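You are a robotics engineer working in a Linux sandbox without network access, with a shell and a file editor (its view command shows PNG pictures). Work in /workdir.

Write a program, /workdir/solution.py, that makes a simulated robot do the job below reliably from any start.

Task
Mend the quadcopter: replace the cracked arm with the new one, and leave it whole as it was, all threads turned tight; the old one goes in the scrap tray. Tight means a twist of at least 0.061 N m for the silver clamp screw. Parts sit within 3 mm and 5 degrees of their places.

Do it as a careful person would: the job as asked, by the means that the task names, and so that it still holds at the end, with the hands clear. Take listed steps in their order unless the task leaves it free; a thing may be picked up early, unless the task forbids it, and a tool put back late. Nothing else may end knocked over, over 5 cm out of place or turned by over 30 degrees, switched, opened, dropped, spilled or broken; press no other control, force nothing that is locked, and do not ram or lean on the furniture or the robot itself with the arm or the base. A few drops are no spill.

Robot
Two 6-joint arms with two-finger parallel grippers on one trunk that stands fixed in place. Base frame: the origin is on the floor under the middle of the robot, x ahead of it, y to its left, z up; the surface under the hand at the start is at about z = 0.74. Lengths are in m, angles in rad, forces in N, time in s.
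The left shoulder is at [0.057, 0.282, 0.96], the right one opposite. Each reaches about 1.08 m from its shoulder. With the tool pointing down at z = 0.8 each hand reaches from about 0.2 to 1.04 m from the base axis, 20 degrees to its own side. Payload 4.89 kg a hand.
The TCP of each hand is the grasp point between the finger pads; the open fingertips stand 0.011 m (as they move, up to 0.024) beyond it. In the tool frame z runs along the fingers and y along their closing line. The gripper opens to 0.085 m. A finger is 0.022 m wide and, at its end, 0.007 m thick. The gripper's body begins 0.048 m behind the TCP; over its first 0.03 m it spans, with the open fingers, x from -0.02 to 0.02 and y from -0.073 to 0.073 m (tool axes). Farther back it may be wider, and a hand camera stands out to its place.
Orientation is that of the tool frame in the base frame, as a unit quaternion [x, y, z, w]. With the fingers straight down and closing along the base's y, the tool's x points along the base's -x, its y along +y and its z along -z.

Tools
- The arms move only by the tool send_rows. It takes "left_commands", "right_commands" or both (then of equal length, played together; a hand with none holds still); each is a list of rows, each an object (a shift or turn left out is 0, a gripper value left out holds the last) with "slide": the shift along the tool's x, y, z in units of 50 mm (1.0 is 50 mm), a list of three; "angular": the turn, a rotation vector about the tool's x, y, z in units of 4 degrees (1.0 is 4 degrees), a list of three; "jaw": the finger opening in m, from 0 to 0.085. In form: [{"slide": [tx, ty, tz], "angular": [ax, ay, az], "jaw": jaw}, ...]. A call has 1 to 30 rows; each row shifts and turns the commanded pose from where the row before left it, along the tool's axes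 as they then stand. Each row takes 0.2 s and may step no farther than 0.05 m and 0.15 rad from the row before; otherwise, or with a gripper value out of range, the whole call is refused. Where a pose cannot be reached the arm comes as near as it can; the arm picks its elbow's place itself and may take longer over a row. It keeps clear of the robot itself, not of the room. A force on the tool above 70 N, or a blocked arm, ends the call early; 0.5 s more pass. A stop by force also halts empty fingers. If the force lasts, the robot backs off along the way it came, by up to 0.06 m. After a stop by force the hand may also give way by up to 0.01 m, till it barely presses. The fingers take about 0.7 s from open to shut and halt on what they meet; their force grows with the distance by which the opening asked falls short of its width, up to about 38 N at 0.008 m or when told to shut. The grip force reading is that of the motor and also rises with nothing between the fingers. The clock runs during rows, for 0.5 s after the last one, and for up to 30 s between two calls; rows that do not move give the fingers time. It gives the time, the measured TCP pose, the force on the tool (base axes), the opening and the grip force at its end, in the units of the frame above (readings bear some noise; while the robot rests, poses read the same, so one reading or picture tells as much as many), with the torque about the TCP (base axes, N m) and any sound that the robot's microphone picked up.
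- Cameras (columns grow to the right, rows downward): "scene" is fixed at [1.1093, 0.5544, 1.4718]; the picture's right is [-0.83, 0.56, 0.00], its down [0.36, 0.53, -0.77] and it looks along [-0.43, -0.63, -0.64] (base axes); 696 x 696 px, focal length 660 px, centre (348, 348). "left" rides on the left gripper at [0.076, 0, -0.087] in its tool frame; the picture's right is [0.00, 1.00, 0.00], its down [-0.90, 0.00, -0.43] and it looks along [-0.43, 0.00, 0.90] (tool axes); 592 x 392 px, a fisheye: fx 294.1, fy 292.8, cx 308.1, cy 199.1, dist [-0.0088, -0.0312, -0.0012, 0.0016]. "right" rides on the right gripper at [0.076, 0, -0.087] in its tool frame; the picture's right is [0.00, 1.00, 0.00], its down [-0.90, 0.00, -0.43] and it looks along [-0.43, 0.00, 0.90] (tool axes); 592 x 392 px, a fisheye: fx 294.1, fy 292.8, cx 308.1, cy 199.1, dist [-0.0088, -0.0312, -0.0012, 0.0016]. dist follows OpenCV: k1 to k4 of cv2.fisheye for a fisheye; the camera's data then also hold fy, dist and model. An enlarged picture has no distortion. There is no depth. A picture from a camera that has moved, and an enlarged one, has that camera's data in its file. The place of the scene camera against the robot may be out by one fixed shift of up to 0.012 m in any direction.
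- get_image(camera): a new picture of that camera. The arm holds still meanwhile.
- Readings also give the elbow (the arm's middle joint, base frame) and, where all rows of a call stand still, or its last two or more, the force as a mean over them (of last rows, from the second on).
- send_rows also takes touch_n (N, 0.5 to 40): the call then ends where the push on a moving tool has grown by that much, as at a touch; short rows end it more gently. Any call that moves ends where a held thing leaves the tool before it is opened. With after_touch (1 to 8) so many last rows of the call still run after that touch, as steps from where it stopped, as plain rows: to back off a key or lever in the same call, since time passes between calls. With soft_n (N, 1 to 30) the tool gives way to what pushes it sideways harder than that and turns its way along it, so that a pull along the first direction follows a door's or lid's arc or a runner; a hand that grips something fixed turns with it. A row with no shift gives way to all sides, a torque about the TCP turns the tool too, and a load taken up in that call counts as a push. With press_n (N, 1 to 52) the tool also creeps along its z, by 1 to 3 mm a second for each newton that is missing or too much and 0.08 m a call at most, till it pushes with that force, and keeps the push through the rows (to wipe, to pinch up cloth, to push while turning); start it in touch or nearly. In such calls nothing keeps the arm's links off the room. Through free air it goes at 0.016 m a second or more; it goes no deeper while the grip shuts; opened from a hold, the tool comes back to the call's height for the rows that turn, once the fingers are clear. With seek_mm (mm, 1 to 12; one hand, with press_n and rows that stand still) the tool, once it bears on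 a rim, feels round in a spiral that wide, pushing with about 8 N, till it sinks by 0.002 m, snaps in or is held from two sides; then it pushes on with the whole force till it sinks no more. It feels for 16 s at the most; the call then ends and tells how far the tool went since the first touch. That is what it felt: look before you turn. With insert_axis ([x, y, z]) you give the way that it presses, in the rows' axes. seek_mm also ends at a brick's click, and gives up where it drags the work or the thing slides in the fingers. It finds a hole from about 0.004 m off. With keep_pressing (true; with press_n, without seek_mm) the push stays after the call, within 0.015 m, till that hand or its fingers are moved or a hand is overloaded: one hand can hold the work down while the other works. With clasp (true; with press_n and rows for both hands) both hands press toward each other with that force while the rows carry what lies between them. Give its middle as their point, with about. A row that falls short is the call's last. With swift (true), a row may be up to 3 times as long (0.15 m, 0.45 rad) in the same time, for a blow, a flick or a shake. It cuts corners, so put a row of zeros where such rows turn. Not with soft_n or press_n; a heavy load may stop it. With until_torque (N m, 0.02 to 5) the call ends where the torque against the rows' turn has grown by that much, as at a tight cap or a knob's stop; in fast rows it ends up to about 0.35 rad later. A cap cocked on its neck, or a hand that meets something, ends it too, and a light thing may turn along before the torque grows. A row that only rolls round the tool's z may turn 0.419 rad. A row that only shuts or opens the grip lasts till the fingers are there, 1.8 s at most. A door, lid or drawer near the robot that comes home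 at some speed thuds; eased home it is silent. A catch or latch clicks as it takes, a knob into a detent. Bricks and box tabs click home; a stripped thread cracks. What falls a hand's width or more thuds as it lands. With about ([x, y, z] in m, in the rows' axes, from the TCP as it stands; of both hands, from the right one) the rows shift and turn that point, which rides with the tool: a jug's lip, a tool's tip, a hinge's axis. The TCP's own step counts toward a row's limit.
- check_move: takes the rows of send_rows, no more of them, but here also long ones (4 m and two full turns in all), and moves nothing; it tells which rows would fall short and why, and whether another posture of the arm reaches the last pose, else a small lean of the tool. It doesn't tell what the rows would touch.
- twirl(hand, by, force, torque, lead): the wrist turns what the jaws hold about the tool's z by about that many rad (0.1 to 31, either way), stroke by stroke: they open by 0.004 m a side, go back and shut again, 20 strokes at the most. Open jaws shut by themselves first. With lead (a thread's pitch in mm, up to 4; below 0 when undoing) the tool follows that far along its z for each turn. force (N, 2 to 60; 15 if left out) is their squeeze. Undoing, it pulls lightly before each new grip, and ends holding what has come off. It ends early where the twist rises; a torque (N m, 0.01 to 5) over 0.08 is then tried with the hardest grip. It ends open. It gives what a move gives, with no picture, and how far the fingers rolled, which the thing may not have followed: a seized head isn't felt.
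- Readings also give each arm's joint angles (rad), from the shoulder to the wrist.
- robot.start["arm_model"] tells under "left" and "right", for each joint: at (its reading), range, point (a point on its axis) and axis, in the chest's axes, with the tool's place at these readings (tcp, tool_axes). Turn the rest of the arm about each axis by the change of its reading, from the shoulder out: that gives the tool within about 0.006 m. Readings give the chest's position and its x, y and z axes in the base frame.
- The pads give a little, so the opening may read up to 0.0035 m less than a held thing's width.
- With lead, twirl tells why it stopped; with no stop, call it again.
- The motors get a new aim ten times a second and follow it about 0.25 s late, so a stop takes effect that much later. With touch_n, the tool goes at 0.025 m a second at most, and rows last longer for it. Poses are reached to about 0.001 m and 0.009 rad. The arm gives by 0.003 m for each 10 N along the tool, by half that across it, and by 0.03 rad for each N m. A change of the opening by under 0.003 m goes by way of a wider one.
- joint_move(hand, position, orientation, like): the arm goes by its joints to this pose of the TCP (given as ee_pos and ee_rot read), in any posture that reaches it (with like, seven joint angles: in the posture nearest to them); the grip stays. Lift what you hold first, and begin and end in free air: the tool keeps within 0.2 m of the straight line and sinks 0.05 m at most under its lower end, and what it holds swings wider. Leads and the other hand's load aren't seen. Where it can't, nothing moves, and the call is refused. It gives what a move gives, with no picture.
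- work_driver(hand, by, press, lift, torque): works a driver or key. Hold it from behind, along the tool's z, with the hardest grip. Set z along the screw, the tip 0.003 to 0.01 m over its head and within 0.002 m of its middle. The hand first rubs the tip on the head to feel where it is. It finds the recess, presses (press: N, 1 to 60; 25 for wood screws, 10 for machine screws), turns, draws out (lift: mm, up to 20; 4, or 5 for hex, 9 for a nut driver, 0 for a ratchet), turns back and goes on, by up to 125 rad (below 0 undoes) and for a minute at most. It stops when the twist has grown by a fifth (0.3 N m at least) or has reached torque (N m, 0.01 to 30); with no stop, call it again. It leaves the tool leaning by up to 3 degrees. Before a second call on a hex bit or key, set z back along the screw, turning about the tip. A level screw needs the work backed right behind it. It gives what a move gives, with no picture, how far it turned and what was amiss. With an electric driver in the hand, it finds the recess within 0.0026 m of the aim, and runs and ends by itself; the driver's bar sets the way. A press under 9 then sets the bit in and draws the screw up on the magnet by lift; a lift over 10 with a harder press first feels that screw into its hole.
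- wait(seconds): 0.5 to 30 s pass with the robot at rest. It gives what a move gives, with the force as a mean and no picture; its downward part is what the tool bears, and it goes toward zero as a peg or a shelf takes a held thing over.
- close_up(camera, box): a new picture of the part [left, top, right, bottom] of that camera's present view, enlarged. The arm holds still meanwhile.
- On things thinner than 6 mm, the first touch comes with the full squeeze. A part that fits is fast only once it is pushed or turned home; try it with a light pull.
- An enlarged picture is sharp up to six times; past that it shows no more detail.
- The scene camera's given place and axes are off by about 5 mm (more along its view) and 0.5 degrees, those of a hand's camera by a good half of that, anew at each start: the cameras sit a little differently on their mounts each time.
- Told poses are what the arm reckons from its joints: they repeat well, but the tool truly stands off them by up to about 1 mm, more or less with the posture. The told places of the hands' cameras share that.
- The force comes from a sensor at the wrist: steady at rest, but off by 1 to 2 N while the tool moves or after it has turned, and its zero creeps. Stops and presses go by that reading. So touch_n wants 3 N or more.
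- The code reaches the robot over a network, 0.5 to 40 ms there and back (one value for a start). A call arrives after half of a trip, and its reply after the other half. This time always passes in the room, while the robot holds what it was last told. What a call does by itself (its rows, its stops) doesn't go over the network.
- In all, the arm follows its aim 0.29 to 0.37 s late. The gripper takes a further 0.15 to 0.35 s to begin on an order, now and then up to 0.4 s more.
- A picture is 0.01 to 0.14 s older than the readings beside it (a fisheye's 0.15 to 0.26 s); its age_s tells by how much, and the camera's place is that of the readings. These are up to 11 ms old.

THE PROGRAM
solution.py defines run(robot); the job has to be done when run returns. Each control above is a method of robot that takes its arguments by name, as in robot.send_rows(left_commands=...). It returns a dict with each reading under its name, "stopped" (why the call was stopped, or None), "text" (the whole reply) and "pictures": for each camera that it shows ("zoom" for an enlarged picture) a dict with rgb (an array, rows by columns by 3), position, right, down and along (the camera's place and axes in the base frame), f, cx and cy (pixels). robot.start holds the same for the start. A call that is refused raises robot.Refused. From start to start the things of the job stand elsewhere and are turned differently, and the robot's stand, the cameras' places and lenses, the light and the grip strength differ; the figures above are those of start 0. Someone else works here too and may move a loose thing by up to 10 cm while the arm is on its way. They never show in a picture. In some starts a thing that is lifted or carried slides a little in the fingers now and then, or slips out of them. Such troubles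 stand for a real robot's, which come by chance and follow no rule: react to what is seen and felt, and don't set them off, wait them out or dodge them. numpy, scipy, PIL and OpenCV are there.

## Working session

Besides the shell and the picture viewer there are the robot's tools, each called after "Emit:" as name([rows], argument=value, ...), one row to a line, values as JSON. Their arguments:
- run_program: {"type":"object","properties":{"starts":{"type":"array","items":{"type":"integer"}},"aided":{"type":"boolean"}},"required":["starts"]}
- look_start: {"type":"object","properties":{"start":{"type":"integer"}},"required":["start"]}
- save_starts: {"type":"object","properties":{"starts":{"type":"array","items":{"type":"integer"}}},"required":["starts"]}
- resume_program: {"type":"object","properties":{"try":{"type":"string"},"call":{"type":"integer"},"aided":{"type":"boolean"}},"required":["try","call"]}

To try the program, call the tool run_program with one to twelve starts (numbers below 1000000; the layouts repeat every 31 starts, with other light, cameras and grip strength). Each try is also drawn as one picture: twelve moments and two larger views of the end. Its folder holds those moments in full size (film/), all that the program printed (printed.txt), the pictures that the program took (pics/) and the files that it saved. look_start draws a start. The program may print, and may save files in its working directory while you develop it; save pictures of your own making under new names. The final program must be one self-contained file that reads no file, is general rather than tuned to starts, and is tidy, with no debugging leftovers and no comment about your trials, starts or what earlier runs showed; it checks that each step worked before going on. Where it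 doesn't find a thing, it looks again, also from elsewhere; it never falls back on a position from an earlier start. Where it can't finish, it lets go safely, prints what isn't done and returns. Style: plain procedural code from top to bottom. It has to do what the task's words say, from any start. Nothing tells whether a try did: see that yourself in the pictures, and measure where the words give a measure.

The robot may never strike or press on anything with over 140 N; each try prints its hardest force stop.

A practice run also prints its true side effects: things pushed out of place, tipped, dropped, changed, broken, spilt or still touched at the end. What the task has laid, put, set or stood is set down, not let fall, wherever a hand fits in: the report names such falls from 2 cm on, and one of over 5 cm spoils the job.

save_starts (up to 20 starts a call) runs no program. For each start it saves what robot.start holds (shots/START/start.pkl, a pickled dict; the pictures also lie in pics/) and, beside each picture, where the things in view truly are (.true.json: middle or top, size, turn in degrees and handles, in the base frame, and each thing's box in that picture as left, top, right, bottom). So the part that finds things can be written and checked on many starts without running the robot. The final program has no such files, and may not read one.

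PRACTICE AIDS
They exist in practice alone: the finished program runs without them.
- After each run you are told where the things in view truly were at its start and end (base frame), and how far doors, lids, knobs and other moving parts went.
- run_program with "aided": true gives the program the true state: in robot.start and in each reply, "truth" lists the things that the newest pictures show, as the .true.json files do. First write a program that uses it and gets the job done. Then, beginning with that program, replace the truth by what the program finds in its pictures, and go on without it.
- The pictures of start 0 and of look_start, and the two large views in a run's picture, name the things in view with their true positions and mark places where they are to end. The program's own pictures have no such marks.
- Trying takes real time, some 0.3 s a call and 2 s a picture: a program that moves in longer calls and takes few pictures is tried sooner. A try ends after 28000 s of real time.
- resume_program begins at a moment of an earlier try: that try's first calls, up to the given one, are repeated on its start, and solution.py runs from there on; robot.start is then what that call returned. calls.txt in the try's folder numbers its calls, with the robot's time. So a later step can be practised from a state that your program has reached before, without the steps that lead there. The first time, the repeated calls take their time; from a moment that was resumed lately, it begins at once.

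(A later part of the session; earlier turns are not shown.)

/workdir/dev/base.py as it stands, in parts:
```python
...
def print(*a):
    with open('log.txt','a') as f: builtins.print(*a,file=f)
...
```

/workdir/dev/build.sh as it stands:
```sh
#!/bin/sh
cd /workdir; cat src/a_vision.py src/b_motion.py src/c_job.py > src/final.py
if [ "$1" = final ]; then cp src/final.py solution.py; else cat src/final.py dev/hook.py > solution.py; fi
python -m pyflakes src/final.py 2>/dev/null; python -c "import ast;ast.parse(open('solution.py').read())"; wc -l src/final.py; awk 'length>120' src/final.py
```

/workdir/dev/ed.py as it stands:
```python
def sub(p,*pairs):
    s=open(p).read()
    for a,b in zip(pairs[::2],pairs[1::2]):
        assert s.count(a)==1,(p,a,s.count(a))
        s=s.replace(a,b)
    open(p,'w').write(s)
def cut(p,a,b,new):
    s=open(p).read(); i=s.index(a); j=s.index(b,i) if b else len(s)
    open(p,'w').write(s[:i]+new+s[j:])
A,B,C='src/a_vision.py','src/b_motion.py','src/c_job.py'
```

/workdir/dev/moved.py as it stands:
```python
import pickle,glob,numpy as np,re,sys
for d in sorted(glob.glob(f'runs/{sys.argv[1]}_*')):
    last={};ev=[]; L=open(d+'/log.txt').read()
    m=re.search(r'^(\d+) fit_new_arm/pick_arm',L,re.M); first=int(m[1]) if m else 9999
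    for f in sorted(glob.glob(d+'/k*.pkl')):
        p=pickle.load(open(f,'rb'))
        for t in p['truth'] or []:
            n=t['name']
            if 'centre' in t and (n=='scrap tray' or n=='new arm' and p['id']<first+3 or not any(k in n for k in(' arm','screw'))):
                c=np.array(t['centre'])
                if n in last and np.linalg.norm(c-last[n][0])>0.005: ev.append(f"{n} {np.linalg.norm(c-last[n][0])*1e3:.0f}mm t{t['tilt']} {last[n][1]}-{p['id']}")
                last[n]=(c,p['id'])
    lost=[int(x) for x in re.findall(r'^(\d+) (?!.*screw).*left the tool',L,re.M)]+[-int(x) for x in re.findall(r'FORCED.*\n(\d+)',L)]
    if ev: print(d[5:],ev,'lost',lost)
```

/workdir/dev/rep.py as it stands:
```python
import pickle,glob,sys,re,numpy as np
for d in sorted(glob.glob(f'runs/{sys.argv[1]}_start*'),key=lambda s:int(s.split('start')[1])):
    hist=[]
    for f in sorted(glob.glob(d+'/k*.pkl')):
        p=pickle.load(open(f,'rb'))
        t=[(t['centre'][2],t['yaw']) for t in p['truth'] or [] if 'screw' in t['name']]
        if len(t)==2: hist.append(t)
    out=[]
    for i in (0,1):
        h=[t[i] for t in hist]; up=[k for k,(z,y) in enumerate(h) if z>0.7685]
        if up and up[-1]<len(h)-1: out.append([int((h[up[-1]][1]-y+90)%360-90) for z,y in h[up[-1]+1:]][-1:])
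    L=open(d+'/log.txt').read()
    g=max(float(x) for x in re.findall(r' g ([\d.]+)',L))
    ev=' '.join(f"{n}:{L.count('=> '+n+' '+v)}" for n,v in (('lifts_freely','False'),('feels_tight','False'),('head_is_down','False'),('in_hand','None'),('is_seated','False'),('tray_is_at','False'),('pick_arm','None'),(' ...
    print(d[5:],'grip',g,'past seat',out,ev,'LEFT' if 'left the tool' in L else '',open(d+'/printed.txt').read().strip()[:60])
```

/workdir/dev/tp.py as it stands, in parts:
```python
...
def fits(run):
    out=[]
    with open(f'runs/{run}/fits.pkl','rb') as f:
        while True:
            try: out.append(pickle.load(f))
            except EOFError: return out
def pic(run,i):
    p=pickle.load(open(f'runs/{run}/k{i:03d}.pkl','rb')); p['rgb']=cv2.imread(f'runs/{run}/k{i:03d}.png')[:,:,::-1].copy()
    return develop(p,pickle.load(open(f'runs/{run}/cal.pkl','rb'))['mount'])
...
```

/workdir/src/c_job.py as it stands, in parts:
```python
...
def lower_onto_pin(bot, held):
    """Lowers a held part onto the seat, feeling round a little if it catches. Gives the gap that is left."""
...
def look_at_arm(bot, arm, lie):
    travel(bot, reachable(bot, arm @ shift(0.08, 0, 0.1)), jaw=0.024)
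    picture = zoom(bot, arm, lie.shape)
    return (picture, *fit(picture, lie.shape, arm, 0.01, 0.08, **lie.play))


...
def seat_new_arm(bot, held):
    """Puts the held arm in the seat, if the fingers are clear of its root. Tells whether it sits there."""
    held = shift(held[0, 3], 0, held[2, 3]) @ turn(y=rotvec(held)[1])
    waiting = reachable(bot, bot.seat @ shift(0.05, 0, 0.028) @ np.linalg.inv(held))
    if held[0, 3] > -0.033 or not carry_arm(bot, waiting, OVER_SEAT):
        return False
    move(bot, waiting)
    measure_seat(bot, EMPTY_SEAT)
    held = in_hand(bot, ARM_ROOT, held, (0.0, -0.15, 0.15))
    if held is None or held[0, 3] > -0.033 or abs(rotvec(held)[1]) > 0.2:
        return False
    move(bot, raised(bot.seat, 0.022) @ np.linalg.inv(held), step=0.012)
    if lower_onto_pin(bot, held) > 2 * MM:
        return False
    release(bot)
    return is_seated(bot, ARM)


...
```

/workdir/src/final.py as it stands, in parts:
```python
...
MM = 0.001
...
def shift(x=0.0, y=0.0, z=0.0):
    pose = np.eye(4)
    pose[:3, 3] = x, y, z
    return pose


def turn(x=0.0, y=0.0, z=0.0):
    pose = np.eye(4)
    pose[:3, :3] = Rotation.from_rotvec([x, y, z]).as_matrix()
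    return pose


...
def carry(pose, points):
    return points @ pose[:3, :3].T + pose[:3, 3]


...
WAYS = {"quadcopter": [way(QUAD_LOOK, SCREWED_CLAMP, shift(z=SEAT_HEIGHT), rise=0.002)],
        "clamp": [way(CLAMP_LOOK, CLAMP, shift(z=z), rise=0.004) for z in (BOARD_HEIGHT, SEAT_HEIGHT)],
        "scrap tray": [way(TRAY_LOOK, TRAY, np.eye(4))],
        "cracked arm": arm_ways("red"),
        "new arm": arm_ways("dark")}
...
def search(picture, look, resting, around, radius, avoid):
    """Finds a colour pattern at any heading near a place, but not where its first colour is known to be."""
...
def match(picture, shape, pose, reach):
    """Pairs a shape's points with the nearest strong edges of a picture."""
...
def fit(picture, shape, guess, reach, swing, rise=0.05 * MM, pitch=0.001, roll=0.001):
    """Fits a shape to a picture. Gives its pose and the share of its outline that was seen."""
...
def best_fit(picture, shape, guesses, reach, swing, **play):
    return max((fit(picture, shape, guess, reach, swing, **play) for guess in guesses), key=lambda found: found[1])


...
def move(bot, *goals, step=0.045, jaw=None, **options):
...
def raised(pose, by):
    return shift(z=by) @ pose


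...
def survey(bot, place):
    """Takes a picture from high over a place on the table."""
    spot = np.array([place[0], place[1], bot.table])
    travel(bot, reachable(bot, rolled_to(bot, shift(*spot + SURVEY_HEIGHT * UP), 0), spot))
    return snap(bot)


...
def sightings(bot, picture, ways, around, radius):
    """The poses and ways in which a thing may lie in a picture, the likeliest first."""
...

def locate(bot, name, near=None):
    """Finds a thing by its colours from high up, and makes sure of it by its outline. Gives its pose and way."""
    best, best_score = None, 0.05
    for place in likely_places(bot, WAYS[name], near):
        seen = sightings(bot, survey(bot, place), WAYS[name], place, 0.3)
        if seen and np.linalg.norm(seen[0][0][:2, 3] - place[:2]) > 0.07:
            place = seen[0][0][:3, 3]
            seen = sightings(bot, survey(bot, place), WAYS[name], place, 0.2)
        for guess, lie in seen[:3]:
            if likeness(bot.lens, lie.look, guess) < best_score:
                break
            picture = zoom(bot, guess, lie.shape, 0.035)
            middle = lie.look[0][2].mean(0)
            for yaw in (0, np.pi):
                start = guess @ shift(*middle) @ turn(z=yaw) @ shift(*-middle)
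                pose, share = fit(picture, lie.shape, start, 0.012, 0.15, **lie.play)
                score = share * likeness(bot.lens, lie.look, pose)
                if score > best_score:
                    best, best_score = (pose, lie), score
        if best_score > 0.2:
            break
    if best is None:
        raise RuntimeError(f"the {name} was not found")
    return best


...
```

View /workdir/dev/t.png

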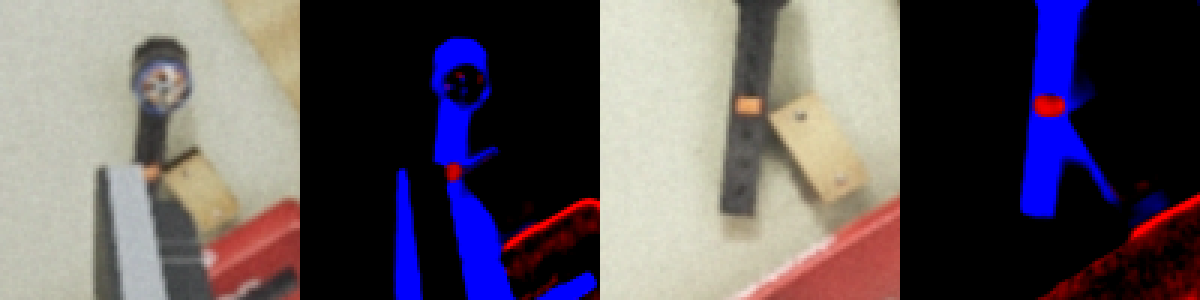

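```bash
cd /workdir; cat > dev/q.py <<'E'
import sys; sys.path.insert(0,'dev')
from tp import *
import os
res=[]
for r in sorted(glob.glob('runs/01[89]_*')+glob.glob('runs/02[03]_*')):
    run=r[5:]
    for f in fits(run):
        if 'look_at_arm' in (f['where'] or '') and f['name'] in('ARM','ARM48','ARM-48'):
            p=pic(run,f['id']); lie=[w for w in WAYS['new arm'] if f['name']==('ARM' if not w.angle else f'ARM{np.degrees(w.angle):.0f}')][0]
            m=lie.look[0][2].mean(0); g=f['guess']@shift(*m)@turn(z=np.pi)@shift(*-m)
            T,s=fit(p,lie.shape,g,0.01,0.08,**lie.play)
            ts=[t for t in p['truth'] or [] if t['name'].endswith(' arm')]
            if not ts: continue
            t=min(ts,key=lambda t:np.linalg.norm(t['centre']-carry(f['pose'],m)))
            err=(np.degrees(np.arctan2(f['pose'][1,0],f['pose'][0,0]))-t['yaw']+180)%360-180
            res.append((f['share']-s,run,f['id'],f['name'],round(f['share'],2),round(s,2),round(err),t['tilt']))
res.sort(); print(len(res))
for x in res[:10]: print(x[1:])
print(np.percentile([x[0] for x in res],[10,50,90]))
E
time python dev/q.py
```

```text
68
('023_start71', 138, 'ARM', np.float64(0.65), np.float64(0.83), 180, 6)
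('020_start56', 112, 'ARM48', np.float64(0.51), np.float64(0.38), 0, 38)
('020_start59', 165, 'ARM', np.float64(0.73), np.float64(0.57), 0, 0)
('020_start54', 116, 'ARM', np.float64(0.79), np.float64(0.62), 0, 3)
('020_start57', 107, 'ARM', np.float64(0.63), np.float64(0.46), 1, 3)
('020_start55', 104, 'ARM48', np.float64(0.55), np.float64(0.35), 0, 52)
('020_start53', 112, 'ARM', np.float64(0.74), np.float64(0.54), -1, 0)
('020_start62', 168, 'ARM', np.float64(0.82), np.float64(0.59), 0, 0)
('019_start43', 113, 'ARM', np.float64(0.89), np.float64(0.65), 0, 0)
('019_start33', 170, 'ARM-48', np.float64(0.65), np.float64(0.42), 0, 50)
[0.21925926 0.29074074 0.32703704]
real	0m13.421s
user	0m13.873s
sys	0m0.470s
```

```bash
cd /workdir; python - <<'E'
import sys; sys.path.insert(0,'dev')
from ed import *
sub(B,'''def locate(bot, name, near=None):''','''def both_ways(pose, lie):
    """A pose and the one turned end for end about the thing's coloured mark, which looks much the same."""
    mark = lie.look[0][2].mean(0)
    return [pose, pose @ shift(*mark) @ turn(z=np.pi) @ shift(*-mark)]


def locate(bot, name, near=None):''',
'''        seen = sightings(bot, survey(bot, place), WAYS[name], place, 0.3)
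        if seen and np.linalg.norm(seen[0][0][:2, 3] - place[:2]) > 0.07:
            place = seen[0][0][:3, 3]
            seen = sightings(bot, survey(bot, place), WAYS[name], place, 0.2)
''','''        for radius in (0.3, 0.2, 0.15):
            seen = sightings(bot, survey(bot, place), WAYS[name], place, radius)
            if not seen or np.linalg.norm(seen[0][0][:2, 3] - place[:2]) < 0.07:
                break
            place = seen[0][0][:3, 3]
''',
'''            middle = lie.look[0][2].mean(0)
            for yaw in (0, np.pi):
                start = guess @ shift(*middle) @ turn(z=yaw) @ shift(*-middle)
''','''            for start in both_ways(guess, lie):
''')
sub(C,'''    return (picture, *fit(picture, lie.shape, arm, 0.01, 0.08, **lie.play))''',
'''    return (picture, *best_fit(picture, lie.shape, both_ways(arm, lie), 0.01, 0.08, **lie.play))''',
'''    move(bot, raised(bot.seat, 0.022) @ np.linalg.inv(held), step=0.012)
    if lower_onto_pin(bot, held) > 2 * MM:
''','''    blocked = move(bot, raised(bot.seat, 0.022) @ np.linalg.inv(held), step=0.012, touch_n=6)
    if blocked or lower_onto_pin(bot, held) > 2 * MM:
''')
E
grep -n "look_at_arm" src/c_job.py; sed -n '/^def pick_arm/,/^def clearance/p' src/c_job.py | head -12
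```

```text
429:def look_at_arm(bot, arm, lie):
438:    picture, arm, share = look_at_arm(bot, arm, lie)
545:    _, arm, share = look_at_arm(bot, arm, lie)
def pick_arm(bot, arm, lie):
    """Picks up a loose arm. Gives how it sits in the hand, or None if the fingers did not get it."""
    bot.near = arm
    picture, arm, share = look_at_arm(bot, arm, lie)
    if share * likeness(picture, lie.look, arm) < 0.02:
        return None
    for along, opening in arm_grips(bot, picture, arm, lie):
        move(bot, reachable(bot, arm @ along) @ shift(z=0.075), jaw=opening)
        move(bot, reachable(bot, arm @ along) @ shift(z=0.04), step=0.02, touch_n=8)
        arm, share = measure(bot, lie.shape, arm, 0.005, 0.04, **lie.play)
        if share < (0.15 if lie.angle else 0.35):
            break
```

```bash
cd /workdir; cat dev/exp3.py; dev/build.sh; (echo "SEED=3"; cat dev/exp3.py) >> solution.py
```

```text
# forced drops, development only
_D={'rng':None,'plan':None}
_move0=move
def _move(bot,*goals,**k):
    w=[];fr=_sys._getframe(1)
    while fr: w.append(fr.f_code.co_name); fr=fr.f_back
    if _D['rng'] is None:
        _D['rng']=r=np.random.default_rng(int(abs(bot.robot.start['left_ee_pos'][0])*1e5)+SEED); _D['plan']={'scrap_cracked_arm':r.choice([1,1,1,3,3]),'fit_new_arm':r.choice([0,1,3,3,5,5]),'set_clamp_aside':r.choice([0,1,99,99,99]),'put_clamp_back':r.choice([0,1,99,99,99])}
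    for step in _D['plan']:
        if step in w and w[0] in('carry_arm','seat_new_arm','carry_clamp') and holds(bot):
            _D['plan'][step]-=1
            if _D['plan'][step]==-1:
                a=hand_pose(bot); f=_D['rng'].uniform(0.05,0.45) if (step=='scrap_cracked_arm' and distance(a,bot.seat)<0.1) else _D['rng'].uniform(0.55,1)
                if step=='put_clamp_back': f=_D['rng'].choice([0.3,1])
                _move0(bot,shift(*(goals[0][:3,3]-a[:3,3])*f)@a,**k); _log('   FORCED DROP',step,_f(between(bot.seat,hand_pose(bot))[:3,3]*1e3,0))
                send(bot,[{'jaw':0.026}]+2*REST); send(bot,[{'jaw':0.0}]); bot.near=hand_pose(bot)
    return _move0(bot,*goals,**k)
move=_move
1198 src/final.py
```

Emit:
run_program(starts=[73,74,75,76,77,78,79,80,81,82,83,84], aided=true)

```text
start 73: the program ran to its end; ended at 617 s after 309 calls; force stops 0; side effects: none; picture: runs/024_start73/film.png
truly, at the start (base frame, m): new arm middle [0.514, -0.175, 0.761], turned -171.0 degrees; red arm clamp middle [0.594, 0.121, 0.769], turned -135.0 degrees; silver clamp screw middle [0.603, 0.13, 0.766], turned -90.0 degrees; silver clamp screw middle [0.585, 0.112, 0.766], turned -90.0 degrees; cracked arm middle [0.565, 0.092, 0.772], turned -135.0 degrees; scrap tray top [0.734, -0.09, 0.744], turned -90.0 degrees; yellow hex driver middle [0.653, 0.375, 0.815], turned -90.0 degrees; long-range quadcopter middle [0.643, 0.17, 0.778], turned -90.0 degrees; scrap tray middle [0.734, -0.09, 0.755], turned -90.0 degrees; leaflet middle [0.907, 0.174, 0.873], turned -88.0 degrees
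truly, at the end (base frame, m): new arm middle [0.565, 0.093, 0.772], turned -136.0 degrees; red arm clamp middle [0.594, 0.121, 0.769], turned -135.0 degrees; silver clamp screw middle [0.603, 0.13, 0.766], turned 62.0 degrees; silver clamp screw middle [0.585, 0.112, 0.766], turned 57.0 degrees; cracked arm middle [0.747, -0.081, 0.756], turned -90.0 degrees; scrap tray top [0.736, -0.09, 0.744], turned -90.0 degrees; long-range quadcopter middle [0.643, 0.17, 0.778], turned -90.0 degrees; yellow hex driver middle [0.653, 0.375, 0.815], turned -90.0 degrees; scrap tray middle [0.736, -0.09, 0.755], turned -90.0 degrees; leaflet middle [0.907, 0.174, 0.873], turned -88.0 degrees
The new arm is fitted, both screws are tight and the cracked arm lies in the tray.

start 74: the program ran to its end; ended at 555 s after 263 calls; force stops 0; side effects: none; picture: runs/024_start74/film.png
truly, at the start (base frame, m): new arm middle [0.657, -0.077, 0.766], turned -179.0 degrees; red arm clamp middle [0.824, 0.054, 0.769], turned 180.0 degrees; silver clamp screw middle [0.837, 0.054, 0.766], turned -135.0 degrees; silver clamp screw middle [0.811, 0.054, 0.766], turned -135.0 degrees; cracked arm middle [0.783, 0.054, 0.772], turned 180.0 degrees; scrap tray top [0.779, -0.189, 0.744], turned -143.0 degrees; scrap tray middle [0.779, -0.189, 0.755], turned -143.0 degrees
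truly, at the end (base frame, m): new arm middle [0.783, 0.054, 0.772], turned -180.0 degrees; red arm clamp middle [0.824, 0.054, 0.769], turned -180.0 degrees; silver clamp screw middle [0.837, 0.054, 0.766], turned 6.0 degrees; silver clamp screw middle [0.811, 0.054, 0.766], turned 0.0 degrees; cracked arm middle [0.787, -0.199, 0.756], turned 37.0 degrees; scrap tray top [0.779, -0.189, 0.744], turned -143.0 degrees; long-range quadcopter middle [0.893, 0.054, 0.778], turned -135.0 degrees; yellow hex driver middle [1.045, 0.192, 0.815], turned -135.0 degrees; scrap tray middle [0.779, -0.189, 0.755], turned -143.0 degrees; leaflet middle [1.079, -0.138, 0.873], turned -135.0 degrees
The new arm is fitted, both screws are tight and the cracked arm lies in the tray.

start 75: the program ran to its end; ended at 658 s after 312 calls; force stops 0; side effects: none; picture: runs/024_start75/film.png
truly, at the start (base frame, m): new arm middle [0.638, -0.128, 0.766], turned -170.0 degrees; red arm clamp middle [0.789, 0.019, 0.769], turned 180.0 degrees; silver clamp screw middle [0.802, 0.019, 0.766], turned -135.0 degrees; silver clamp screw middle [0.776, 0.019, 0.766], turned -135.0 degrees; cracked arm middle [0.748, 0.019, 0.772], turned 180.0 degrees; scrap tray top [0.731, -0.218, 0.744], turned -135.0 degrees; scrap tray middle [0.731, -0.218, 0.755], turned -135.0 degrees; yellow hex driver middle [1.01, 0.157, 0.815], turned -135.0 degrees; long-range quadcopter middle [0.858, 0.019, 0.778], turned -135.0 degrees
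truly, at the end (base frame, m): new arm middle [0.748, 0.019, 0.772], turned 179.0 degrees; red arm clamp middle [0.788, 0.018, 0.769], turned 179.0 degrees; silver clamp screw middle [0.802, 0.018, 0.766], turned 22.0 degrees; silver clamp screw middle [0.776, 0.018, 0.766], turned -17.0 degrees; cracked arm middle [0.723, -0.21, 0.756], turned 46.0 degrees; scrap tray top [0.731, -0.218, 0.744], turned -135.0 degrees; long-range quadcopter middle [0.858, 0.018, 0.778], turned -135.0 degrees; yellow hex driver middle [1.01, 0.157, 0.815], turned -135.0 degrees; scrap tray middle [0.731, -0.218, 0.755], turned -135.0 degrees; leaflet middle [1.035, -0.174, 0.873], turned -137.0 degrees
The new arm is fitted, both screws are tight and the cracked arm lies in the tray.

start 76: the program ran to its end; ended at 786 s after 413 calls; force stops 0; side effects: none; picture: runs/024_start76/film.png
truly, at the start (base frame, m): new arm middle [0.703, 0.005, 0.761], turned -7.0 degrees; red arm clamp middle [0.895, 0.125, 0.769], turned 180.0 degrees; silver clamp screw middle [0.908, 0.125, 0.766], turned -135.0 degrees; silver clamp screw middle [0.882, 0.125, 0.766], turned -135.0 degrees; cracked arm middle [0.854, 0.125, 0.772], turned 180.0 degrees; scrap tray top [0.827, -0.098, 0.744], turned 43.0 degrees; scrap tray middle [0.827, -0.098, 0.755], turned 43.0 degrees
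truly, at the end (base frame, m): new arm middle [0.854, 0.126, 0.772], turned 180.0 degrees; red arm clamp middle [0.894, 0.125, 0.769], turned 180.0 degrees; silver clamp screw middle [0.907, 0.125, 0.766], turned -19.0 degrees; silver clamp screw middle [0.881, 0.125, 0.766], turned 7.0 degrees; cracked arm middle [0.81, -0.092, 0.756], turned 43.0 degrees; scrap tray top [0.827, -0.098, 0.744], turned 43.0 degrees; long-range quadcopter middle [0.963, 0.125, 0.778], turned -135.0 degrees; yellow hex driver middle [1.116, 0.263, 0.815], turned -135.0 degrees; scrap tray middle [0.827, -0.098, 0.755], turned 43.0 degrees; leaflet middle [1.145, -0.05, 0.873], turned -137.0 degrees
The new arm is fitted, both screws are tight and the cracked arm lies in the tray.

start 77: the program ran to its end; ended at 646 s after 329 calls; force stops 0; side effects: none; picture: runs/024_start77/film.png
truly, at the start (base frame, m): new arm middle [0.76, 0.001, 0.761], turned -33.0 degrees; red arm clamp middle [0.859, 0.09, 0.769], turned 180.0 degrees; silver clamp screw middle [0.872, 0.09, 0.766], turned -135.0 degrees; silver clamp screw middle [0.846, 0.09, 0.766], turned -135.0 degrees; cracked arm middle [0.818, 0.09, 0.772], turned 180.0 degrees; scrap tray top [0.789, -0.179, 0.744], turned -132.0 degrees; scrap tray middle [0.789, -0.179, 0.755], turned -132.0 degrees
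truly, at the end (base frame, m): new arm middle [0.819, 0.091, 0.772], turned 179.0 degrees; red arm clamp middle [0.86, 0.091, 0.769], turned 179.0 degrees; silver clamp screw middle [0.873, 0.091, 0.766], turned 1.0 degrees; silver clamp screw middle [0.847, 0.091, 0.766], turned -26.0 degrees; cracked arm middle [0.788, -0.178, 0.765], turned 48.0 degrees; scrap tray top [0.789, -0.179, 0.744], turned -132.0 degrees; long-range quadcopter middle [0.929, 0.09, 0.778], turned -136.0 degrees; yellow hex driver middle [1.081, 0.227, 0.815], turned -135.0 degrees; leaflet middle [1.071, -0.14, 0.873], turned -135.0 degrees; scrap tray middle [0.789, -0.179, 0.755], turned -132.0 degrees
The new arm is fitted, both screws are tight and the cracked arm lies in the tray.

start 78: the program ran to its end; ended at 684 s after 348 calls; force stops 0; side effects: none; picture: runs/024_start78/film.png
truly, at the start (base frame, m): new arm middle [0.608, -0.085, 0.761], turned -60.0 degrees; red arm clamp middle [0.824, 0.054, 0.769], turned 180.0 degrees; silver clamp screw middle [0.811, 0.054, 0.766], turned -135.0 degrees; cracked arm middle [0.783, 0.054, 0.772], turned 180.0 degrees; scrap tray top [0.762, -0.191, 0.744], turned -148.0 degrees; yellow hex driver middle [1.045, 0.192, 0.815], turned -135.0 degrees; scrap tray middle [0.762, -0.191, 0.755], turned -148.0 degrees; long-range quadcopter middle [0.893, 0.054, 0.778], turned -135.0 degrees
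truly, at the end (base frame, m): new arm middle [0.783, 0.053, 0.772], turned 180.0 degrees; red arm clamp middle [0.824, 0.053, 0.769], turned -179.0 degrees; silver clamp screw middle [0.837, 0.053, 0.766], turned 2.0 degrees; silver clamp screw middle [0.811, 0.053, 0.766], turned 12.0 degrees; cracked arm middle [0.758, -0.192, 0.765], turned 32.0 degrees; scrap tray top [0.762, -0.191, 0.744], turned -148.0 degrees; long-range quadcopter middle [0.893, 0.054, 0.778], turned -134.0 degrees; yellow hex driver middle [1.045, 0.192, 0.815], turned -135.0 degrees; scrap tray middle [0.762, -0.191, 0.755], turned -148.0 degrees; leaflet middle [1.034, -0.181, 0.873], turned -136.0 degrees
The new arm is fitted, both screws are tight and the cracked arm lies in the tray.

start 79: the program ran to its end; ended at 667 s after 332 calls; force stops 0; side effects: none; picture: runs/024_start79/film.png
truly, at the start (base frame, m): new arm middle [0.698, -0.036, 0.761], turned -27.0 degrees; red arm clamp middle [0.895, 0.125, 0.769], turned 180.0 degrees; silver clamp screw middle [0.908, 0.125, 0.766], turned -135.0 degrees; silver clamp screw middle [0.882, 0.125, 0.766], turned -135.0 degrees; cracked arm middle [0.854, 0.125, 0.772], turned 180.0 degrees; scrap tray top [0.844, -0.123, 0.744], turned -135.0 degrees; scrap tray middle [0.844, -0.123, 0.755], turned -135.0 degrees
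truly, at the end (base frame, m): new arm middle [0.854, 0.127, 0.772], turned 179.0 degrees; red arm clamp middle [0.895, 0.126, 0.769], turned 179.0 degrees; silver clamp screw middle [0.908, 0.126, 0.766], turned -54.0 degrees; silver clamp screw middle [0.882, 0.126, 0.766], turned -11.0 degrees; cracked arm middle [0.852, -0.131, 0.756], turned 45.0 degrees; scrap tray top [0.844, -0.123, 0.744], turned -135.0 degrees; long-range quadcopter middle [0.964, 0.125, 0.778], turned -136.0 degrees; yellow hex driver middle [1.116, 0.263, 0.815], turned -135.0 degrees; scrap tray middle [0.844, -0.123, 0.755], turned -135.0 degrees; leaflet middle [1.11, -0.093, 0.873], turned -135.0 degrees
The new arm is fitted, both screws are tight and the cracked arm lies in the tray.

start 80: the program ran to its end; ended at 576 s after 274 calls; force stops 0; side effects: none; picture: runs/024_start80/film.png
truly, at the start (base frame, m): new arm middle [0.686, 0.053, 0.761], turned 121.0 degrees; red arm clamp middle [0.859, 0.09, 0.769], turned 180.0 degrees; silver clamp screw middle [0.872, 0.09, 0.766], turned -135.0 degrees; silver clamp screw middle [0.846, 0.09, 0.766], turned -135.0 degrees; cracked arm middle [0.818, 0.09, 0.772], turned 180.0 degrees; scrap tray top [0.796, -0.186, 0.744], turned -112.0 degrees; scrap tray middle [0.796, -0.186, 0.755], turned -112.0 degrees; long-range quadcopter middle [0.928, 0.09, 0.778], turned -135.0 degrees; yellow hex driver middle [1.081, 0.227, 0.815], turned -135.0 degrees
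truly, at the end (base frame, m): new arm middle [0.819, 0.092, 0.772], turned 178.0 degrees; red arm clamp middle [0.859, 0.091, 0.769], turned 178.0 degrees; silver clamp screw middle [0.873, 0.091, 0.766], turned -8.0 degrees; silver clamp screw middle [0.847, 0.091, 0.766], turned 11.0 degrees; cracked arm middle [0.783, -0.176, 0.756], turned -113.0 degrees; scrap tray top [0.792, -0.185, 0.744], turned -114.0 degrees; long-range quadcopter middle [0.929, 0.09, 0.778], turned -136.0 degrees; yellow hex driver middle [1.081, 0.227, 0.815], turned -135.0 degrees; scrap tray middle [0.792, -0.185, 0.755], turned -114.0 degrees; leaflet middle [1.16, -0.057, 0.873], turned -137.0 degrees
The new arm is fitted, both screws are tight and the cracked arm lies in the tray.

start 81: the program ran to its end; ended at 580 s after 282 calls; force stops 0; side effects: ra cracked was dropped, not set down; picture: runs/024_start81/film.png
truly, at the start (base frame, m): new arm middle [0.619, -0.074, 0.761], turned 16.0 degrees; red arm clamp middle [0.824, -0.016, 0.769], turned 180.0 degrees; silver clamp screw middle [0.837, -0.016, 0.766], turned -135.0 degrees; silver clamp screw middle [0.811, -0.016, 0.766], turned -135.0 degrees; cracked arm middle [0.783, -0.016, 0.772], turned 180.0 degrees; scrap tray top [0.748, -0.249, 0.744], turned -145.0 degrees; scrap tray middle [0.748, -0.249, 0.755], turned -145.0 degrees
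truly, at the end (base frame, m): new arm middle [0.783, -0.014, 0.772], turned 179.0 degrees; red arm clamp middle [0.824, -0.015, 0.769], turned 179.0 degrees; silver clamp screw middle [0.837, -0.016, 0.766], turned -2.0 degrees; silver clamp screw middle [0.811, -0.015, 0.766], turned 25.0 degrees; cracked arm middle [0.74, -0.275, 0.756], turned 42.0 degrees; scrap tray top [0.748, -0.25, 0.744], turned -145.0 degrees; long-range quadcopter middle [0.893, -0.016, 0.778], turned -136.0 degrees; yellow hex driver middle [1.045, 0.121, 0.815], turned -135.0 degrees; scrap tray middle [0.748, -0.25, 0.755], turned -145.0 degrees; leaflet middle [1.048, -0.239, 0.873], turned -134.0 degrees
The new arm is fitted, both screws are tight and the cracked arm lies in the tray.

start 82: the program ran to its end; ended at 554 s after 277 calls; force stops 0; side effects: none; picture: runs/024_start82/film.png
truly, at the start (base frame, m): new arm middle [0.664, -0.105, 0.761], turned 96.0 degrees; red arm clamp middle [0.859, 0.019, 0.769], turned 180.0 degrees; silver clamp screw middle [0.872, 0.019, 0.766], turned -135.0 degrees; silver clamp screw middle [0.846, 0.019, 0.766], turned -135.0 degrees; cracked arm middle [0.818, 0.019, 0.772], turned 180.0 degrees; scrap tray top [0.789, -0.219, 0.744], turned -135.0 degrees; scrap tray middle [0.789, -0.219, 0.755], turned -135.0 degrees
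truly, at the end (base frame, m): new arm middle [0.818, 0.02, 0.772], turned 179.0 degrees; red arm clamp middle [0.859, 0.02, 0.769], turned 179.0 degrees; silver clamp screw middle [0.872, 0.019, 0.766], turned -12.0 degrees; silver clamp screw middle [0.846, 0.02, 0.766], turned -8.0 degrees; cracked arm middle [0.778, -0.209, 0.756], turned 45.0 degrees; scrap tray top [0.789, -0.219, 0.744], turned -135.0 degrees; long-range quadcopter middle [0.928, 0.019, 0.778], turned -136.0 degrees; yellow hex driver middle [1.08, 0.157, 0.815], turned -135.0 degrees; scrap tray middle [0.789, -0.219, 0.755], turned -135.0 degrees; leaflet middle [1.075, -0.2, 0.873], turned -134.0 degrees
The new arm is fitted, both screws are tight and the cracked arm lies in the tray.

start 83: the program ran to its end; ended at 722 s after 369 calls; force stops 0; side effects: none; picture: runs/024_start83/film.png
truly, at the start (base frame, m): new arm middle [0.687, -0.065, 0.761], turned 78.0 degrees; red arm clamp middle [0.859, 0.09, 0.769], turned 180.0 degrees; silver clamp screw middle [0.872, 0.09, 0.766], turned -135.0 degrees; silver clamp screw middle [0.846, 0.09, 0.766], turned -135.0 degrees; cracked arm middle [0.818, 0.09, 0.772], turned 180.0 degrees; scrap tray top [0.778, -0.162, 0.744], turned -145.0 degrees; scrap tray middle [0.778, -0.162, 0.755], turned -145.0 degrees
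truly, at the end (base frame, m): new arm middle [0.818, 0.088, 0.772], turned -180.0 degrees; red arm clamp middle [0.859, 0.089, 0.769], turned -180.0 degrees; silver clamp screw middle [0.872, 0.089, 0.766], turned 14.0 degrees; silver clamp screw middle [0.846, 0.089, 0.766], turned 9.0 degrees; cracked arm middle [0.768, -0.154, 0.756], turned 36.0 degrees; scrap tray top [0.778, -0.162, 0.744], turned -145.0 degrees; long-range quadcopter middle [0.928, 0.089, 0.778], turned -135.0 degrees; scrap tray middle [0.778, -0.162, 0.755], turned -145.0 degrees; leaflet middle [1.131, -0.097, 0.873], turned -137.0 degrees
The new arm is fitted, both screws are tight and the cracked arm lies in the tray.

start 84: the program ran to its end; ended at 661 s after 326 calls; force stops 0; side effects: none; picture: runs/024_start84/film.png
truly, at the start (base frame, m): new arm middle [0.583, -0.125, 0.761], turned 95.0 degrees; red arm clamp middle [0.644, 0.071, 0.769], turned -135.0 degrees; silver clamp screw middle [0.653, 0.08, 0.766], turned -90.0 degrees; silver clamp screw middle [0.635, 0.062, 0.766], turned -90.0 degrees; cracked arm middle [0.615, 0.042, 0.772], turned -135.0 degrees; scrap tray top [0.758, -0.134, 0.744], turned -101.0 degrees; yellow hex driver middle [0.703, 0.325, 0.815], turned -90.0 degrees; scrap tray middle [0.758, -0.134, 0.755], turned -101.0 degrees; white cell collar middle [0.673, 0.595, 0.744], turned -87.0 degrees; long-range quadcopter middle [0.693, 0.12, 0.778], turned -90.0 degrees; contact board middle [0.738, 0.595, 0.749], turned 88.0 degrees
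truly, at the end (base frame, m): new arm middle [0.615, 0.043, 0.772], turned -135.0 degrees; red arm clamp middle [0.645, 0.072, 0.769], turned -135.0 degrees; silver clamp screw middle [0.654, 0.081, 0.766], turned 64.0 degrees; silver clamp screw middle [0.635, 0.063, 0.766], turned 47.0 degrees; cracked arm middle [0.77, -0.138, 0.756], turned -100.0 degrees; scrap tray top [0.758, -0.134, 0.744], turned -101.0 degrees; long-range quadcopter middle [0.693, 0.12, 0.778], turned -90.0 degrees; yellow hex driver middle [0.703, 0.325, 0.815], turned -90.0 degrees; scrap tray middle [0.758, -0.134, 0.755], turned -101.0 degrees; leaflet middle [0.958, 0.11, 0.873], turned -88.0 degrees
The new arm is fitted, both screws are tight and the cracked arm lies in the tray.
```

```bash
cd /workdir; grep "FORCED" runs/024_start81/log.txt; grep -c "lay_in_tray/set_down" runs/024_start81/log.txt; python dev/rep.py 024 | cut -c1-110; python dev/moved.py 024 | cut -c1-220; grep -h "left the tool" runs/*/log.txt | grep -v "stroke" | awk '{print $2}' | sort | uniq -c
```

```text
   FORCED DROP scrap_cracked_arm [85 217 77]
   FORCED DROP fit_new_arm [105 -0 54]
   FORCED DROP put_clamp_back [0 -1 53]
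0
024_start73 grip 38.6 past seat [[43], [48]]   The new arm is fitted, both screws are tight and the cracked
024_start74 grip 40.6 past seat [[40], [45]]  LEFT The new arm is fitted, both screws are tight and the cracke
024_start75 grip 44.7 past seat [[45], [50]]   The new arm is fitted, both screws are tight and the cracked
024_start76 grip 32.5 past seat [[33], [38]] lifts_freely:1  The new arm is fitted, both screws are tight and 
024_start77 grip 33.5 past seat [[34], [39]] is_seated:1  The new arm is fitted, both screws are tight and the
024_start78 grip 25.5 past seat [[24], [30]]  LEFT The new arm is fitted, both screws are tight and the cracke
024_start79 grip 29.6 past seat [[91], [36]] is_seated:1  The new arm is fitted, both screws are tight and the
024_start80 grip 32.3 past seat [[34], [40]]   The new arm is fitted, both screws are tight and the cracked
024_start81 grip 22.6 past seat [[25], [28]]   The new arm is fitted, both screws are tight and the cracked
024_start82 grip 24.5 past seat [[23], [27]]   The new arm is fitted, both screws are tight and the cracked
024_start83 grip 31.6 past seat [[32], [36]]  LEFT The new arm is fitted, both screws are tight and the cracke
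024_start84 grip 43.5 past seat [[45], [49]]   The new arm is fitted, both screws are tight and the cracked
024_start82 ['long-range quadcopter 6mm t3 83-97', 'long-range quadcopter 6mm t0 105-119'] lost [-72, -115, -170, -215]
      2 drive
      7 find_cracked_arm/feel_height/rise
      4 fit_new_arm/pick_arm/rise
      5 fit_new_arm/seat_new_arm/carry_arm
      1 fit_new_arm/set_down/lower
      1 fit_new_arm/stand_arm_up
      1 fit_new_arm/travel
      6 locate/survey/travel
      1 move_by_ends/park_clamp/carry_clamp
      1 pick_arm/rise
      3 put_clamp_back/carry_clamp
      3 rows
      2 scrap_cracked_arm/carry_arm
      5 scrap_cracked_arm/lay_in_tray/carry_arm
      3 set_clamp_aside/park_clamp/carry_clamp
      1 set_jaw
      1 stand_clamp_up/swing_upright/rise
      1 travel
      1 travel_near/travel
```

```bash
cd /workdir; grep -il "crack[s ]" runs/02*/log.txt | head; grep -ho "microphone[^']*\|sound[^']*" runs/02*/log.txt | sort | uniq -c | head; dev/build.sh; cat >> solution.py <<'E'
_suits0=suits
def suits(hand,seat):
    if hand=='right': print('right suits',_suits0(hand,seat),end='; ')
    return hand=='right'
E
```

```text
1198 src/final.py
```

Emit:
run_program(starts=[19,13,9], aided=true)

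```text
start 19: the program ran to its end; ended at 691 s after 353 calls; force stops 0; side effects: none; picture: runs/025_start19/film.png
truly, at the start (base frame, m): new arm middle [0.619, -0.074, 0.761], turned 16.0 degrees; red arm clamp middle [0.824, -0.016, 0.769], turned 180.0 degrees; silver clamp screw middle [0.837, -0.016, 0.766], turned -135.0 degrees; silver clamp screw middle [0.811, -0.016, 0.766], turned -135.0 degrees; cracked arm middle [0.783, -0.016, 0.772], turned 180.0 degrees; scrap tray top [0.748, -0.249, 0.744], turned -145.0 degrees; scrap tray middle [0.748, -0.249, 0.755], turned -145.0 degrees; long-range quadcopter middle [0.893, -0.016, 0.778], turned -135.0 degrees
truly, at the end (base frame, m): new arm middle [0.784, -0.017, 0.772], turned -180.0 degrees; red arm clamp middle [0.825, -0.017, 0.769], turned -180.0 degrees; silver clamp screw middle [0.838, -0.017, 0.766], turned -65.0 degrees; silver clamp screw middle [0.812, -0.017, 0.766], turned -172.0 degrees; cracked arm middle [0.746, -0.25, 0.765], turned 36.0 degrees; scrap tray top [0.748, -0.249, 0.744], turned -145.0 degrees; long-range quadcopter middle [0.894, -0.017, 0.778], turned -135.0 degrees; yellow hex driver middle [1.045, 0.121, 0.815], turned -135.0 degrees; scrap tray middle [0.748, -0.249, 0.755], turned -145.0 degrees; leaflet middle [1.048, -0.239, 0.873], turned -134.0 degrees
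right suits True; The new arm is fitted, both screws are tight and the cracked arm lies in the tray.

start 13: the program ran to its end; ended at 458 s after 212 calls; force stops 0; side effects: none; picture: runs/025_start13/film.png
truly, at the start (base frame, m): new arm middle [0.638, -0.128, 0.766], turned -170.0 degrees; red arm clamp middle [0.789, 0.019, 0.769], turned 180.0 degrees; silver clamp screw middle [0.802, 0.019, 0.766], turned -135.0 degrees; silver clamp screw middle [0.776, 0.019, 0.766], turned -135.0 degrees; cracked arm middle [0.748, 0.019, 0.772], turned 180.0 degrees; scrap tray top [0.731, -0.218, 0.744], turned -135.0 degrees; scrap tray middle [0.731, -0.218, 0.755], turned -135.0 degrees; leaflet middle [1.035, -0.174, 0.873], turned -137.0 degrees; long-range quadcopter middle [0.858, 0.019, 0.778], turned -135.0 degrees
truly, at the end (base frame, m): new arm middle [0.748, 0.019, 0.772], turned -180.0 degrees; red arm clamp middle [0.788, 0.018, 0.769], turned 180.0 degrees; silver clamp screw middle [0.802, 0.019, 0.766], turned 24.0 degrees; silver clamp screw middle [0.776, 0.019, 0.766], turned 10.0 degrees; cracked arm middle [0.729, -0.219, 0.765], turned 45.0 degrees; scrap tray top [0.731, -0.218, 0.744], turned -135.0 degrees; long-range quadcopter middle [0.858, 0.019, 0.778], turned -135.0 degrees; yellow hex driver middle [1.01, 0.157, 0.815], turned -135.0 degrees; scrap tray middle [0.731, -0.218, 0.755], turned -135.0 degrees; leaflet middle [1.035, -0.174, 0.873], turned -137.0 degrees
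right suits True; The new arm is fitted, both screws are tight and the cracked arm lies in the tray.

start 9: the program ran to its end; ended at 479 s after 216 calls; force stops 0; side effects: none; picture: runs/025_start9/film.png
truly, at the start (base frame, m): new arm middle [0.635, -0.092, 0.761], turned 142.0 degrees; red arm clamp middle [0.644, 0.071, 0.769], turned -135.0 degrees; silver clamp screw middle [0.653, 0.08, 0.766], turned -90.0 degrees; silver clamp screw middle [0.635, 0.062, 0.766], turned -90.0 degrees; cracked arm middle [0.615, 0.042, 0.772], turned -135.0 degrees; scrap tray top [0.767, -0.132, 0.744], turned -89.0 degrees; yellow hex driver middle [0.703, 0.325, 0.815], turned -90.0 degrees; long-range quadcopter middle [0.693, 0.12, 0.778], turned -90.0 degrees; leaflet middle [0.954, 0.12, 0.873], turned -88.0 degrees; scrap tray middle [0.767, -0.132, 0.755], turned -89.0 degrees; contact board middle [0.738, 0.595, 0.749], turned 88.0 degrees; white cell collar middle [0.673, 0.595, 0.744], turned -87.0 degrees
truly, at the end (base frame, m): new arm middle [0.616, 0.042, 0.772], turned -135.0 degrees; red arm clamp middle [0.645, 0.071, 0.769], turned -135.0 degrees; silver clamp screw middle [0.654, 0.08, 0.766], turned 50.0 degrees; silver clamp screw middle [0.636, 0.061, 0.766], turned 24.0 degrees; cracked arm middle [0.767, -0.135, 0.765], turned 91.0 degrees; scrap tray top [0.767, -0.132, 0.744], turned -89.0 degrees; long-range quadcopter middle [0.693, 0.12, 0.778], turned -89.0 degrees; yellow hex driver middle [0.703, 0.325, 0.815], turned -90.0 degrees; scrap tray middle [0.767, -0.132, 0.755], turned -89.0 degrees; leaflet middle [0.954, 0.12, 0.873], turned -88.0 degrees
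right suits True; The new arm is fitted, both screws are tight and the cracked arm lies in the tray.
```

```bash
cd /workdir; cat dev/rep.py; python dev/rep.py 025 | cut -c1-140; grep "=>\|left the tool" runs/025_start19/log.txt | cut -c1-90 | sed 's/ t [0-9].*/ LOST/' | tr -s ' ' | tr '\n' ';' | cut -c1-1500
```

```text
import pickle,glob,sys,re,numpy as np
for d in sorted(glob.glob(f'runs/{sys.argv[1]}_start*'),key=lambda s:int(s.split('start')[1])):
    hist=[]
    for f in sorted(glob.glob(d+'/k*.pkl')):
        p=pickle.load(open(f,'rb'))
        t=[(t['centre'][2],t['yaw']) for t in p['truth'] or [] if 'screw' in t['name']]
        if len(t)==2: hist.append(t)
    out=[]
    for i in (0,1):
        h=[t[i] for t in hist]; up=[k for k,(z,y) in enumerate(h) if z>0.7685]
        if up and up[-1]<len(h)-1: out.append([int((h[up[-1]][1]-y+90)%360-90) for z,y in h[up[-1]+1:]][-1:])
    L=open(d+'/log.txt').read()
    g=max(float(x) for x in re.findall(r' g ([\d.]+)',L))
    ev=' '.join(f"{n}:{L.count('=> '+n+' '+v)}" for n,v in (('lifts_freely','False'),('feels_tight','False'),('head_is_down','False'),('in_hand','None'),('is_seated','False'),('tray_is_at','False'),('pick_arm','None'),('calibrate_camera','False'),('feel_height','False')) if '=> '+n+' '+v in L)
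    print(d[5:],'grip',g,'past seat',out,ev,'LEFT' if 'left the tool' in L else '',open(d+'/printed.txt').read().strip()[:60])
025_start9 grip 31.6 past seat [[35], [41]]   right suits True; The new arm is fitted, both screws are tig
025_start13 grip 38.4 past seat [[40], [42]]  LEFT right suits True; The new arm is fitted, both screws are tig
025_start19 grip 29.6 past seat [[34], [37]] lifts_freely:2 LEFT right suits True; The new arm is fitted, both screws are tig
 => calibrate_camera True mount [0.9 2.7 1.8] [0.25 -0.33 0.15] seat [823.6 -16.2 762.1]; => feel_height True mount [0.9 3.5 0.2] [0.25 -0.33 0.15] seat [823.6 -16.2 764.0]; => lifts_freely True ; => lifts_freely True ; => lifts_freely False ; => lifts_freely True ; => lifts_freely True ; => lifts_freely False ; => lifts_freely True ; => lifts_freely True ; => lifts_freely True ; => lifts_freely True ; => lifts_freely True ; => tray_is_at True ; => lifts_freely True ; => pick_arm [-44.6 -0.1 -14.4] [0.1 -0.1 0.1] ;200 fit_new_arm/seat_new_arm/carry_arm LOST; => lifts_freely True ; => pick_arm [-50.9 -0.0 -14.6] [-0.1 -0.2 -0.1] ; => lifts_freely True ; => pick_arm [-36.1 0.4 -14.5] [0.1 -0.2 -0.0] ; => in_hand [-35.4 0.6 -14.7] [-0.0 0.3 0.1] ; => lower_onto_pin -2.1651475631268013e-06 ; => is_seated True ; => in_hand [0.2 0.9 -27.8] [0.0 0.1 -0.1] ; => lower_onto_pin 0.00017589732625078458 ; => is_seated True ; => feels_tight True ; => head_is_down True ; => feels_tight True ; => head_is_down True ;
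```

```bash
cd /workdir; grep "set_clamp_aside/lifts_freely\|take_clamp/take/set_jaw\|take_clamp/take/lower\|set_clamp_aside/find_clamp/zoom\|set_clamp_aside/snap" runs/025_start19/log.txt | sed 's/new\[[^ ]* [^ ]* [^ ]* //; s/scr\[.*//' | cut -c1-190 | head -20; echo; python - <<'E'
import glob,re
v=[]
for f in glob.glob('runs/0[12]*/log.txt'):
    L=[l for l in open(f) if re.match(r'\d+ set_clamp_aside/lifts_freely',l)]
    if len(L)>=2:
        F=[float(re.search(r'F \[\S+ \S+ (\S+)\]',l)[1]) for l in L[:2]]; v.append((round(F[0]-F[1],1),f[5:-8]))
v.sort(); print(len(v),v[len(v)//2],v[-6:])
E
```

```text
63 set_clamp_aside/snap PIC right TRUTH red[824 -17 770]/-179/0 sil[837 -17 770]/60/0 sil[811 -17 770]/60/0 cra[783 -18 772]/-179/0 lon[893 -17 778]/-135/0 
69 take_clamp/take/lower t 162.3 p [823.7 -16.5 792.7] F [-0.3 0.9 0.1] Tz 0.01 w 21.1 g 0.1 j6 -2.827 {'touch_n': 3} 
70 take_clamp/take/set_jaw t 163.5 p [823.8 -16.4 793.1] F [-0.5 0.4 0.6] Tz 0.01 w 15.9 g 28.8 j6 -2.827  
71 set_clamp_aside/lifts_freely t 164.9 p [823.8 -16.4 793.1] F [-0.2 0.4 1.0] Tz 0.0 w 15.9 g 29.3 j6 -2.827  
72 set_clamp_aside/lifts_freely t 167.8 p [823.8 -16.4 799.7] F [0.0 0.7 -2.7] Tz 0.0 w 15.9 g 28.3 j6 -2.827  
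73 set_clamp_aside/lifts_freely t 169.6 p [824.0 -16.3 794.1] F [-0.2 0.4 0.2] Tz 0.01 w 15.9 g 28.6 j6 -2.827  
103 set_clamp_aside/find_clamp/zoom PIC right TRUTH red[824 -18 770]/-178/0 sil[837 -18 770]/25/0 sil[811 -18 770]/-125/0 cra[783 -19 772]/-178/0 lon[893 -17 778]/-134/0 
107 take_clamp/take/lower t 229.1 p [823.0 -17.5 791.9] F [0.0 -0.8 1.0] Tz -0.01 w 20.7 g 0.1 j6 -2.834 {'touch_n': 3} 
108 take_clamp/take/set_jaw t 230.3 p [823.0 -16.9 790.8] F [-0.8 1.6 1.4] Tz -0.02 w 15.9 g 28.4 j6 -2.833  
109 set_clamp_aside/lifts_freely t 231.7 p [823.0 -16.9 790.8] F [-0.5 1.5 0.9] Tz -0.04 w 15.9 g 28.9 j6 -2.833  
110 set_clamp_aside/lifts_freely t 234.3 p [823.2 -16.9 798.2] F [0.3 -0.9 -2.8] Tz 0.0 w 15.9 g 28.5 j6 -2.833  
111 set_clamp_aside/lifts_freely t 236.1 p [823.1 -16.4 791.7] F [0.0 -0.4 1.3] Tz 0.0 w 15.9 g 29.2 j6 -2.833  
139 set_clamp_aside/find_clamp/zoom PIC right TRUTH red[824 -17 770]/-179/0 sil[837 -17 770]/-35/0 sil[811 -18 770]/-132/0 cra[783 -18 772]/-179/0 lon[893 -17 778]/-134/0 
143 take_clamp/take/lower t 293.1 p [823.4 -17.7 792.6] F [-0.1 -0.1 1.4] Tz 0.02 w 20.7 g 0.1 j6 -2.834 {'touch_n': 3} 
144 take_clamp/take/set_jaw t 294.3 p [823.5 -16.8 793.0] F [-0.2 2.4 1.4] Tz -0.04 w 15.9 g 28.9 j6 -2.833  
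145 set_clamp_aside/lifts_freely t 295.7 p [823.5 -16.8 793.0] F [-0.3 2.5 1.6] Tz -0.04 w 15.9 g 28.5 j6 -2.833  
146 set_clamp_aside/lifts_freely t 298.5 p [823.4 -17.2 800.6] F [-0.3 0.3 -0.2] Tz 0.02 w 15.9 g 29.0 j6 -2.834  
153 set_clamp_aside/find_clamp/zoom PIC right TRUTH red[824 52 751]/180/0 sil[837 53 759]/-36/0 sil[811 53 759]/-133/0 cra[783 -18 772]/-179/0 lon[893 -17 778]/-134/0 
284 take_clamp/take/lower t 522.9 p [823.8 52.2 773.9] F [0.6 0.3 0.8] Tz 0.02 w 20.7 g 0.0 j6 -2.738 {'touch_n': 3} 
285 take_clamp/take/set_jaw t 524.1 p [823.8 52.1 774.0] F [0.3 0.0 0.5] Tz 0.01 w 15.9 g 29.5 j6 -2.73  

120 (1.0, '014_start19') [(2.0, '023_start67'), (2.7, '013_start19'), (2.8, '019_start48'), (3.3, '022_start9'), (3.7, '025_start19'), (4.8, '014_start6')]
```

```bash
cd /workdir; dev/build.sh final; cp solution.py dev/final_026.py; grep -n "print(\|open(\|truth\|import " solution.py; md5sum solution.py
```

```text
1198 src/final.py
9:from types import SimpleNamespace
11:import cv2
12:import numpy as np
13:from scipy.optimize import least_squares
14:from scipy.spatial.transform import Rotation
1191:            print(f"Stopped, as {trouble}. Not done: {', '.join(name for name, _ in steps[index:])}.")
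1194:        print("The new arm is fitted, both screws are tight and the cracked arm lies in the tray.")
1198:        print(f"The hand is not clear, as {trouble}.")
7a27eff1fbd6bb1fe0634a4003e4ef7d  solution.py
```

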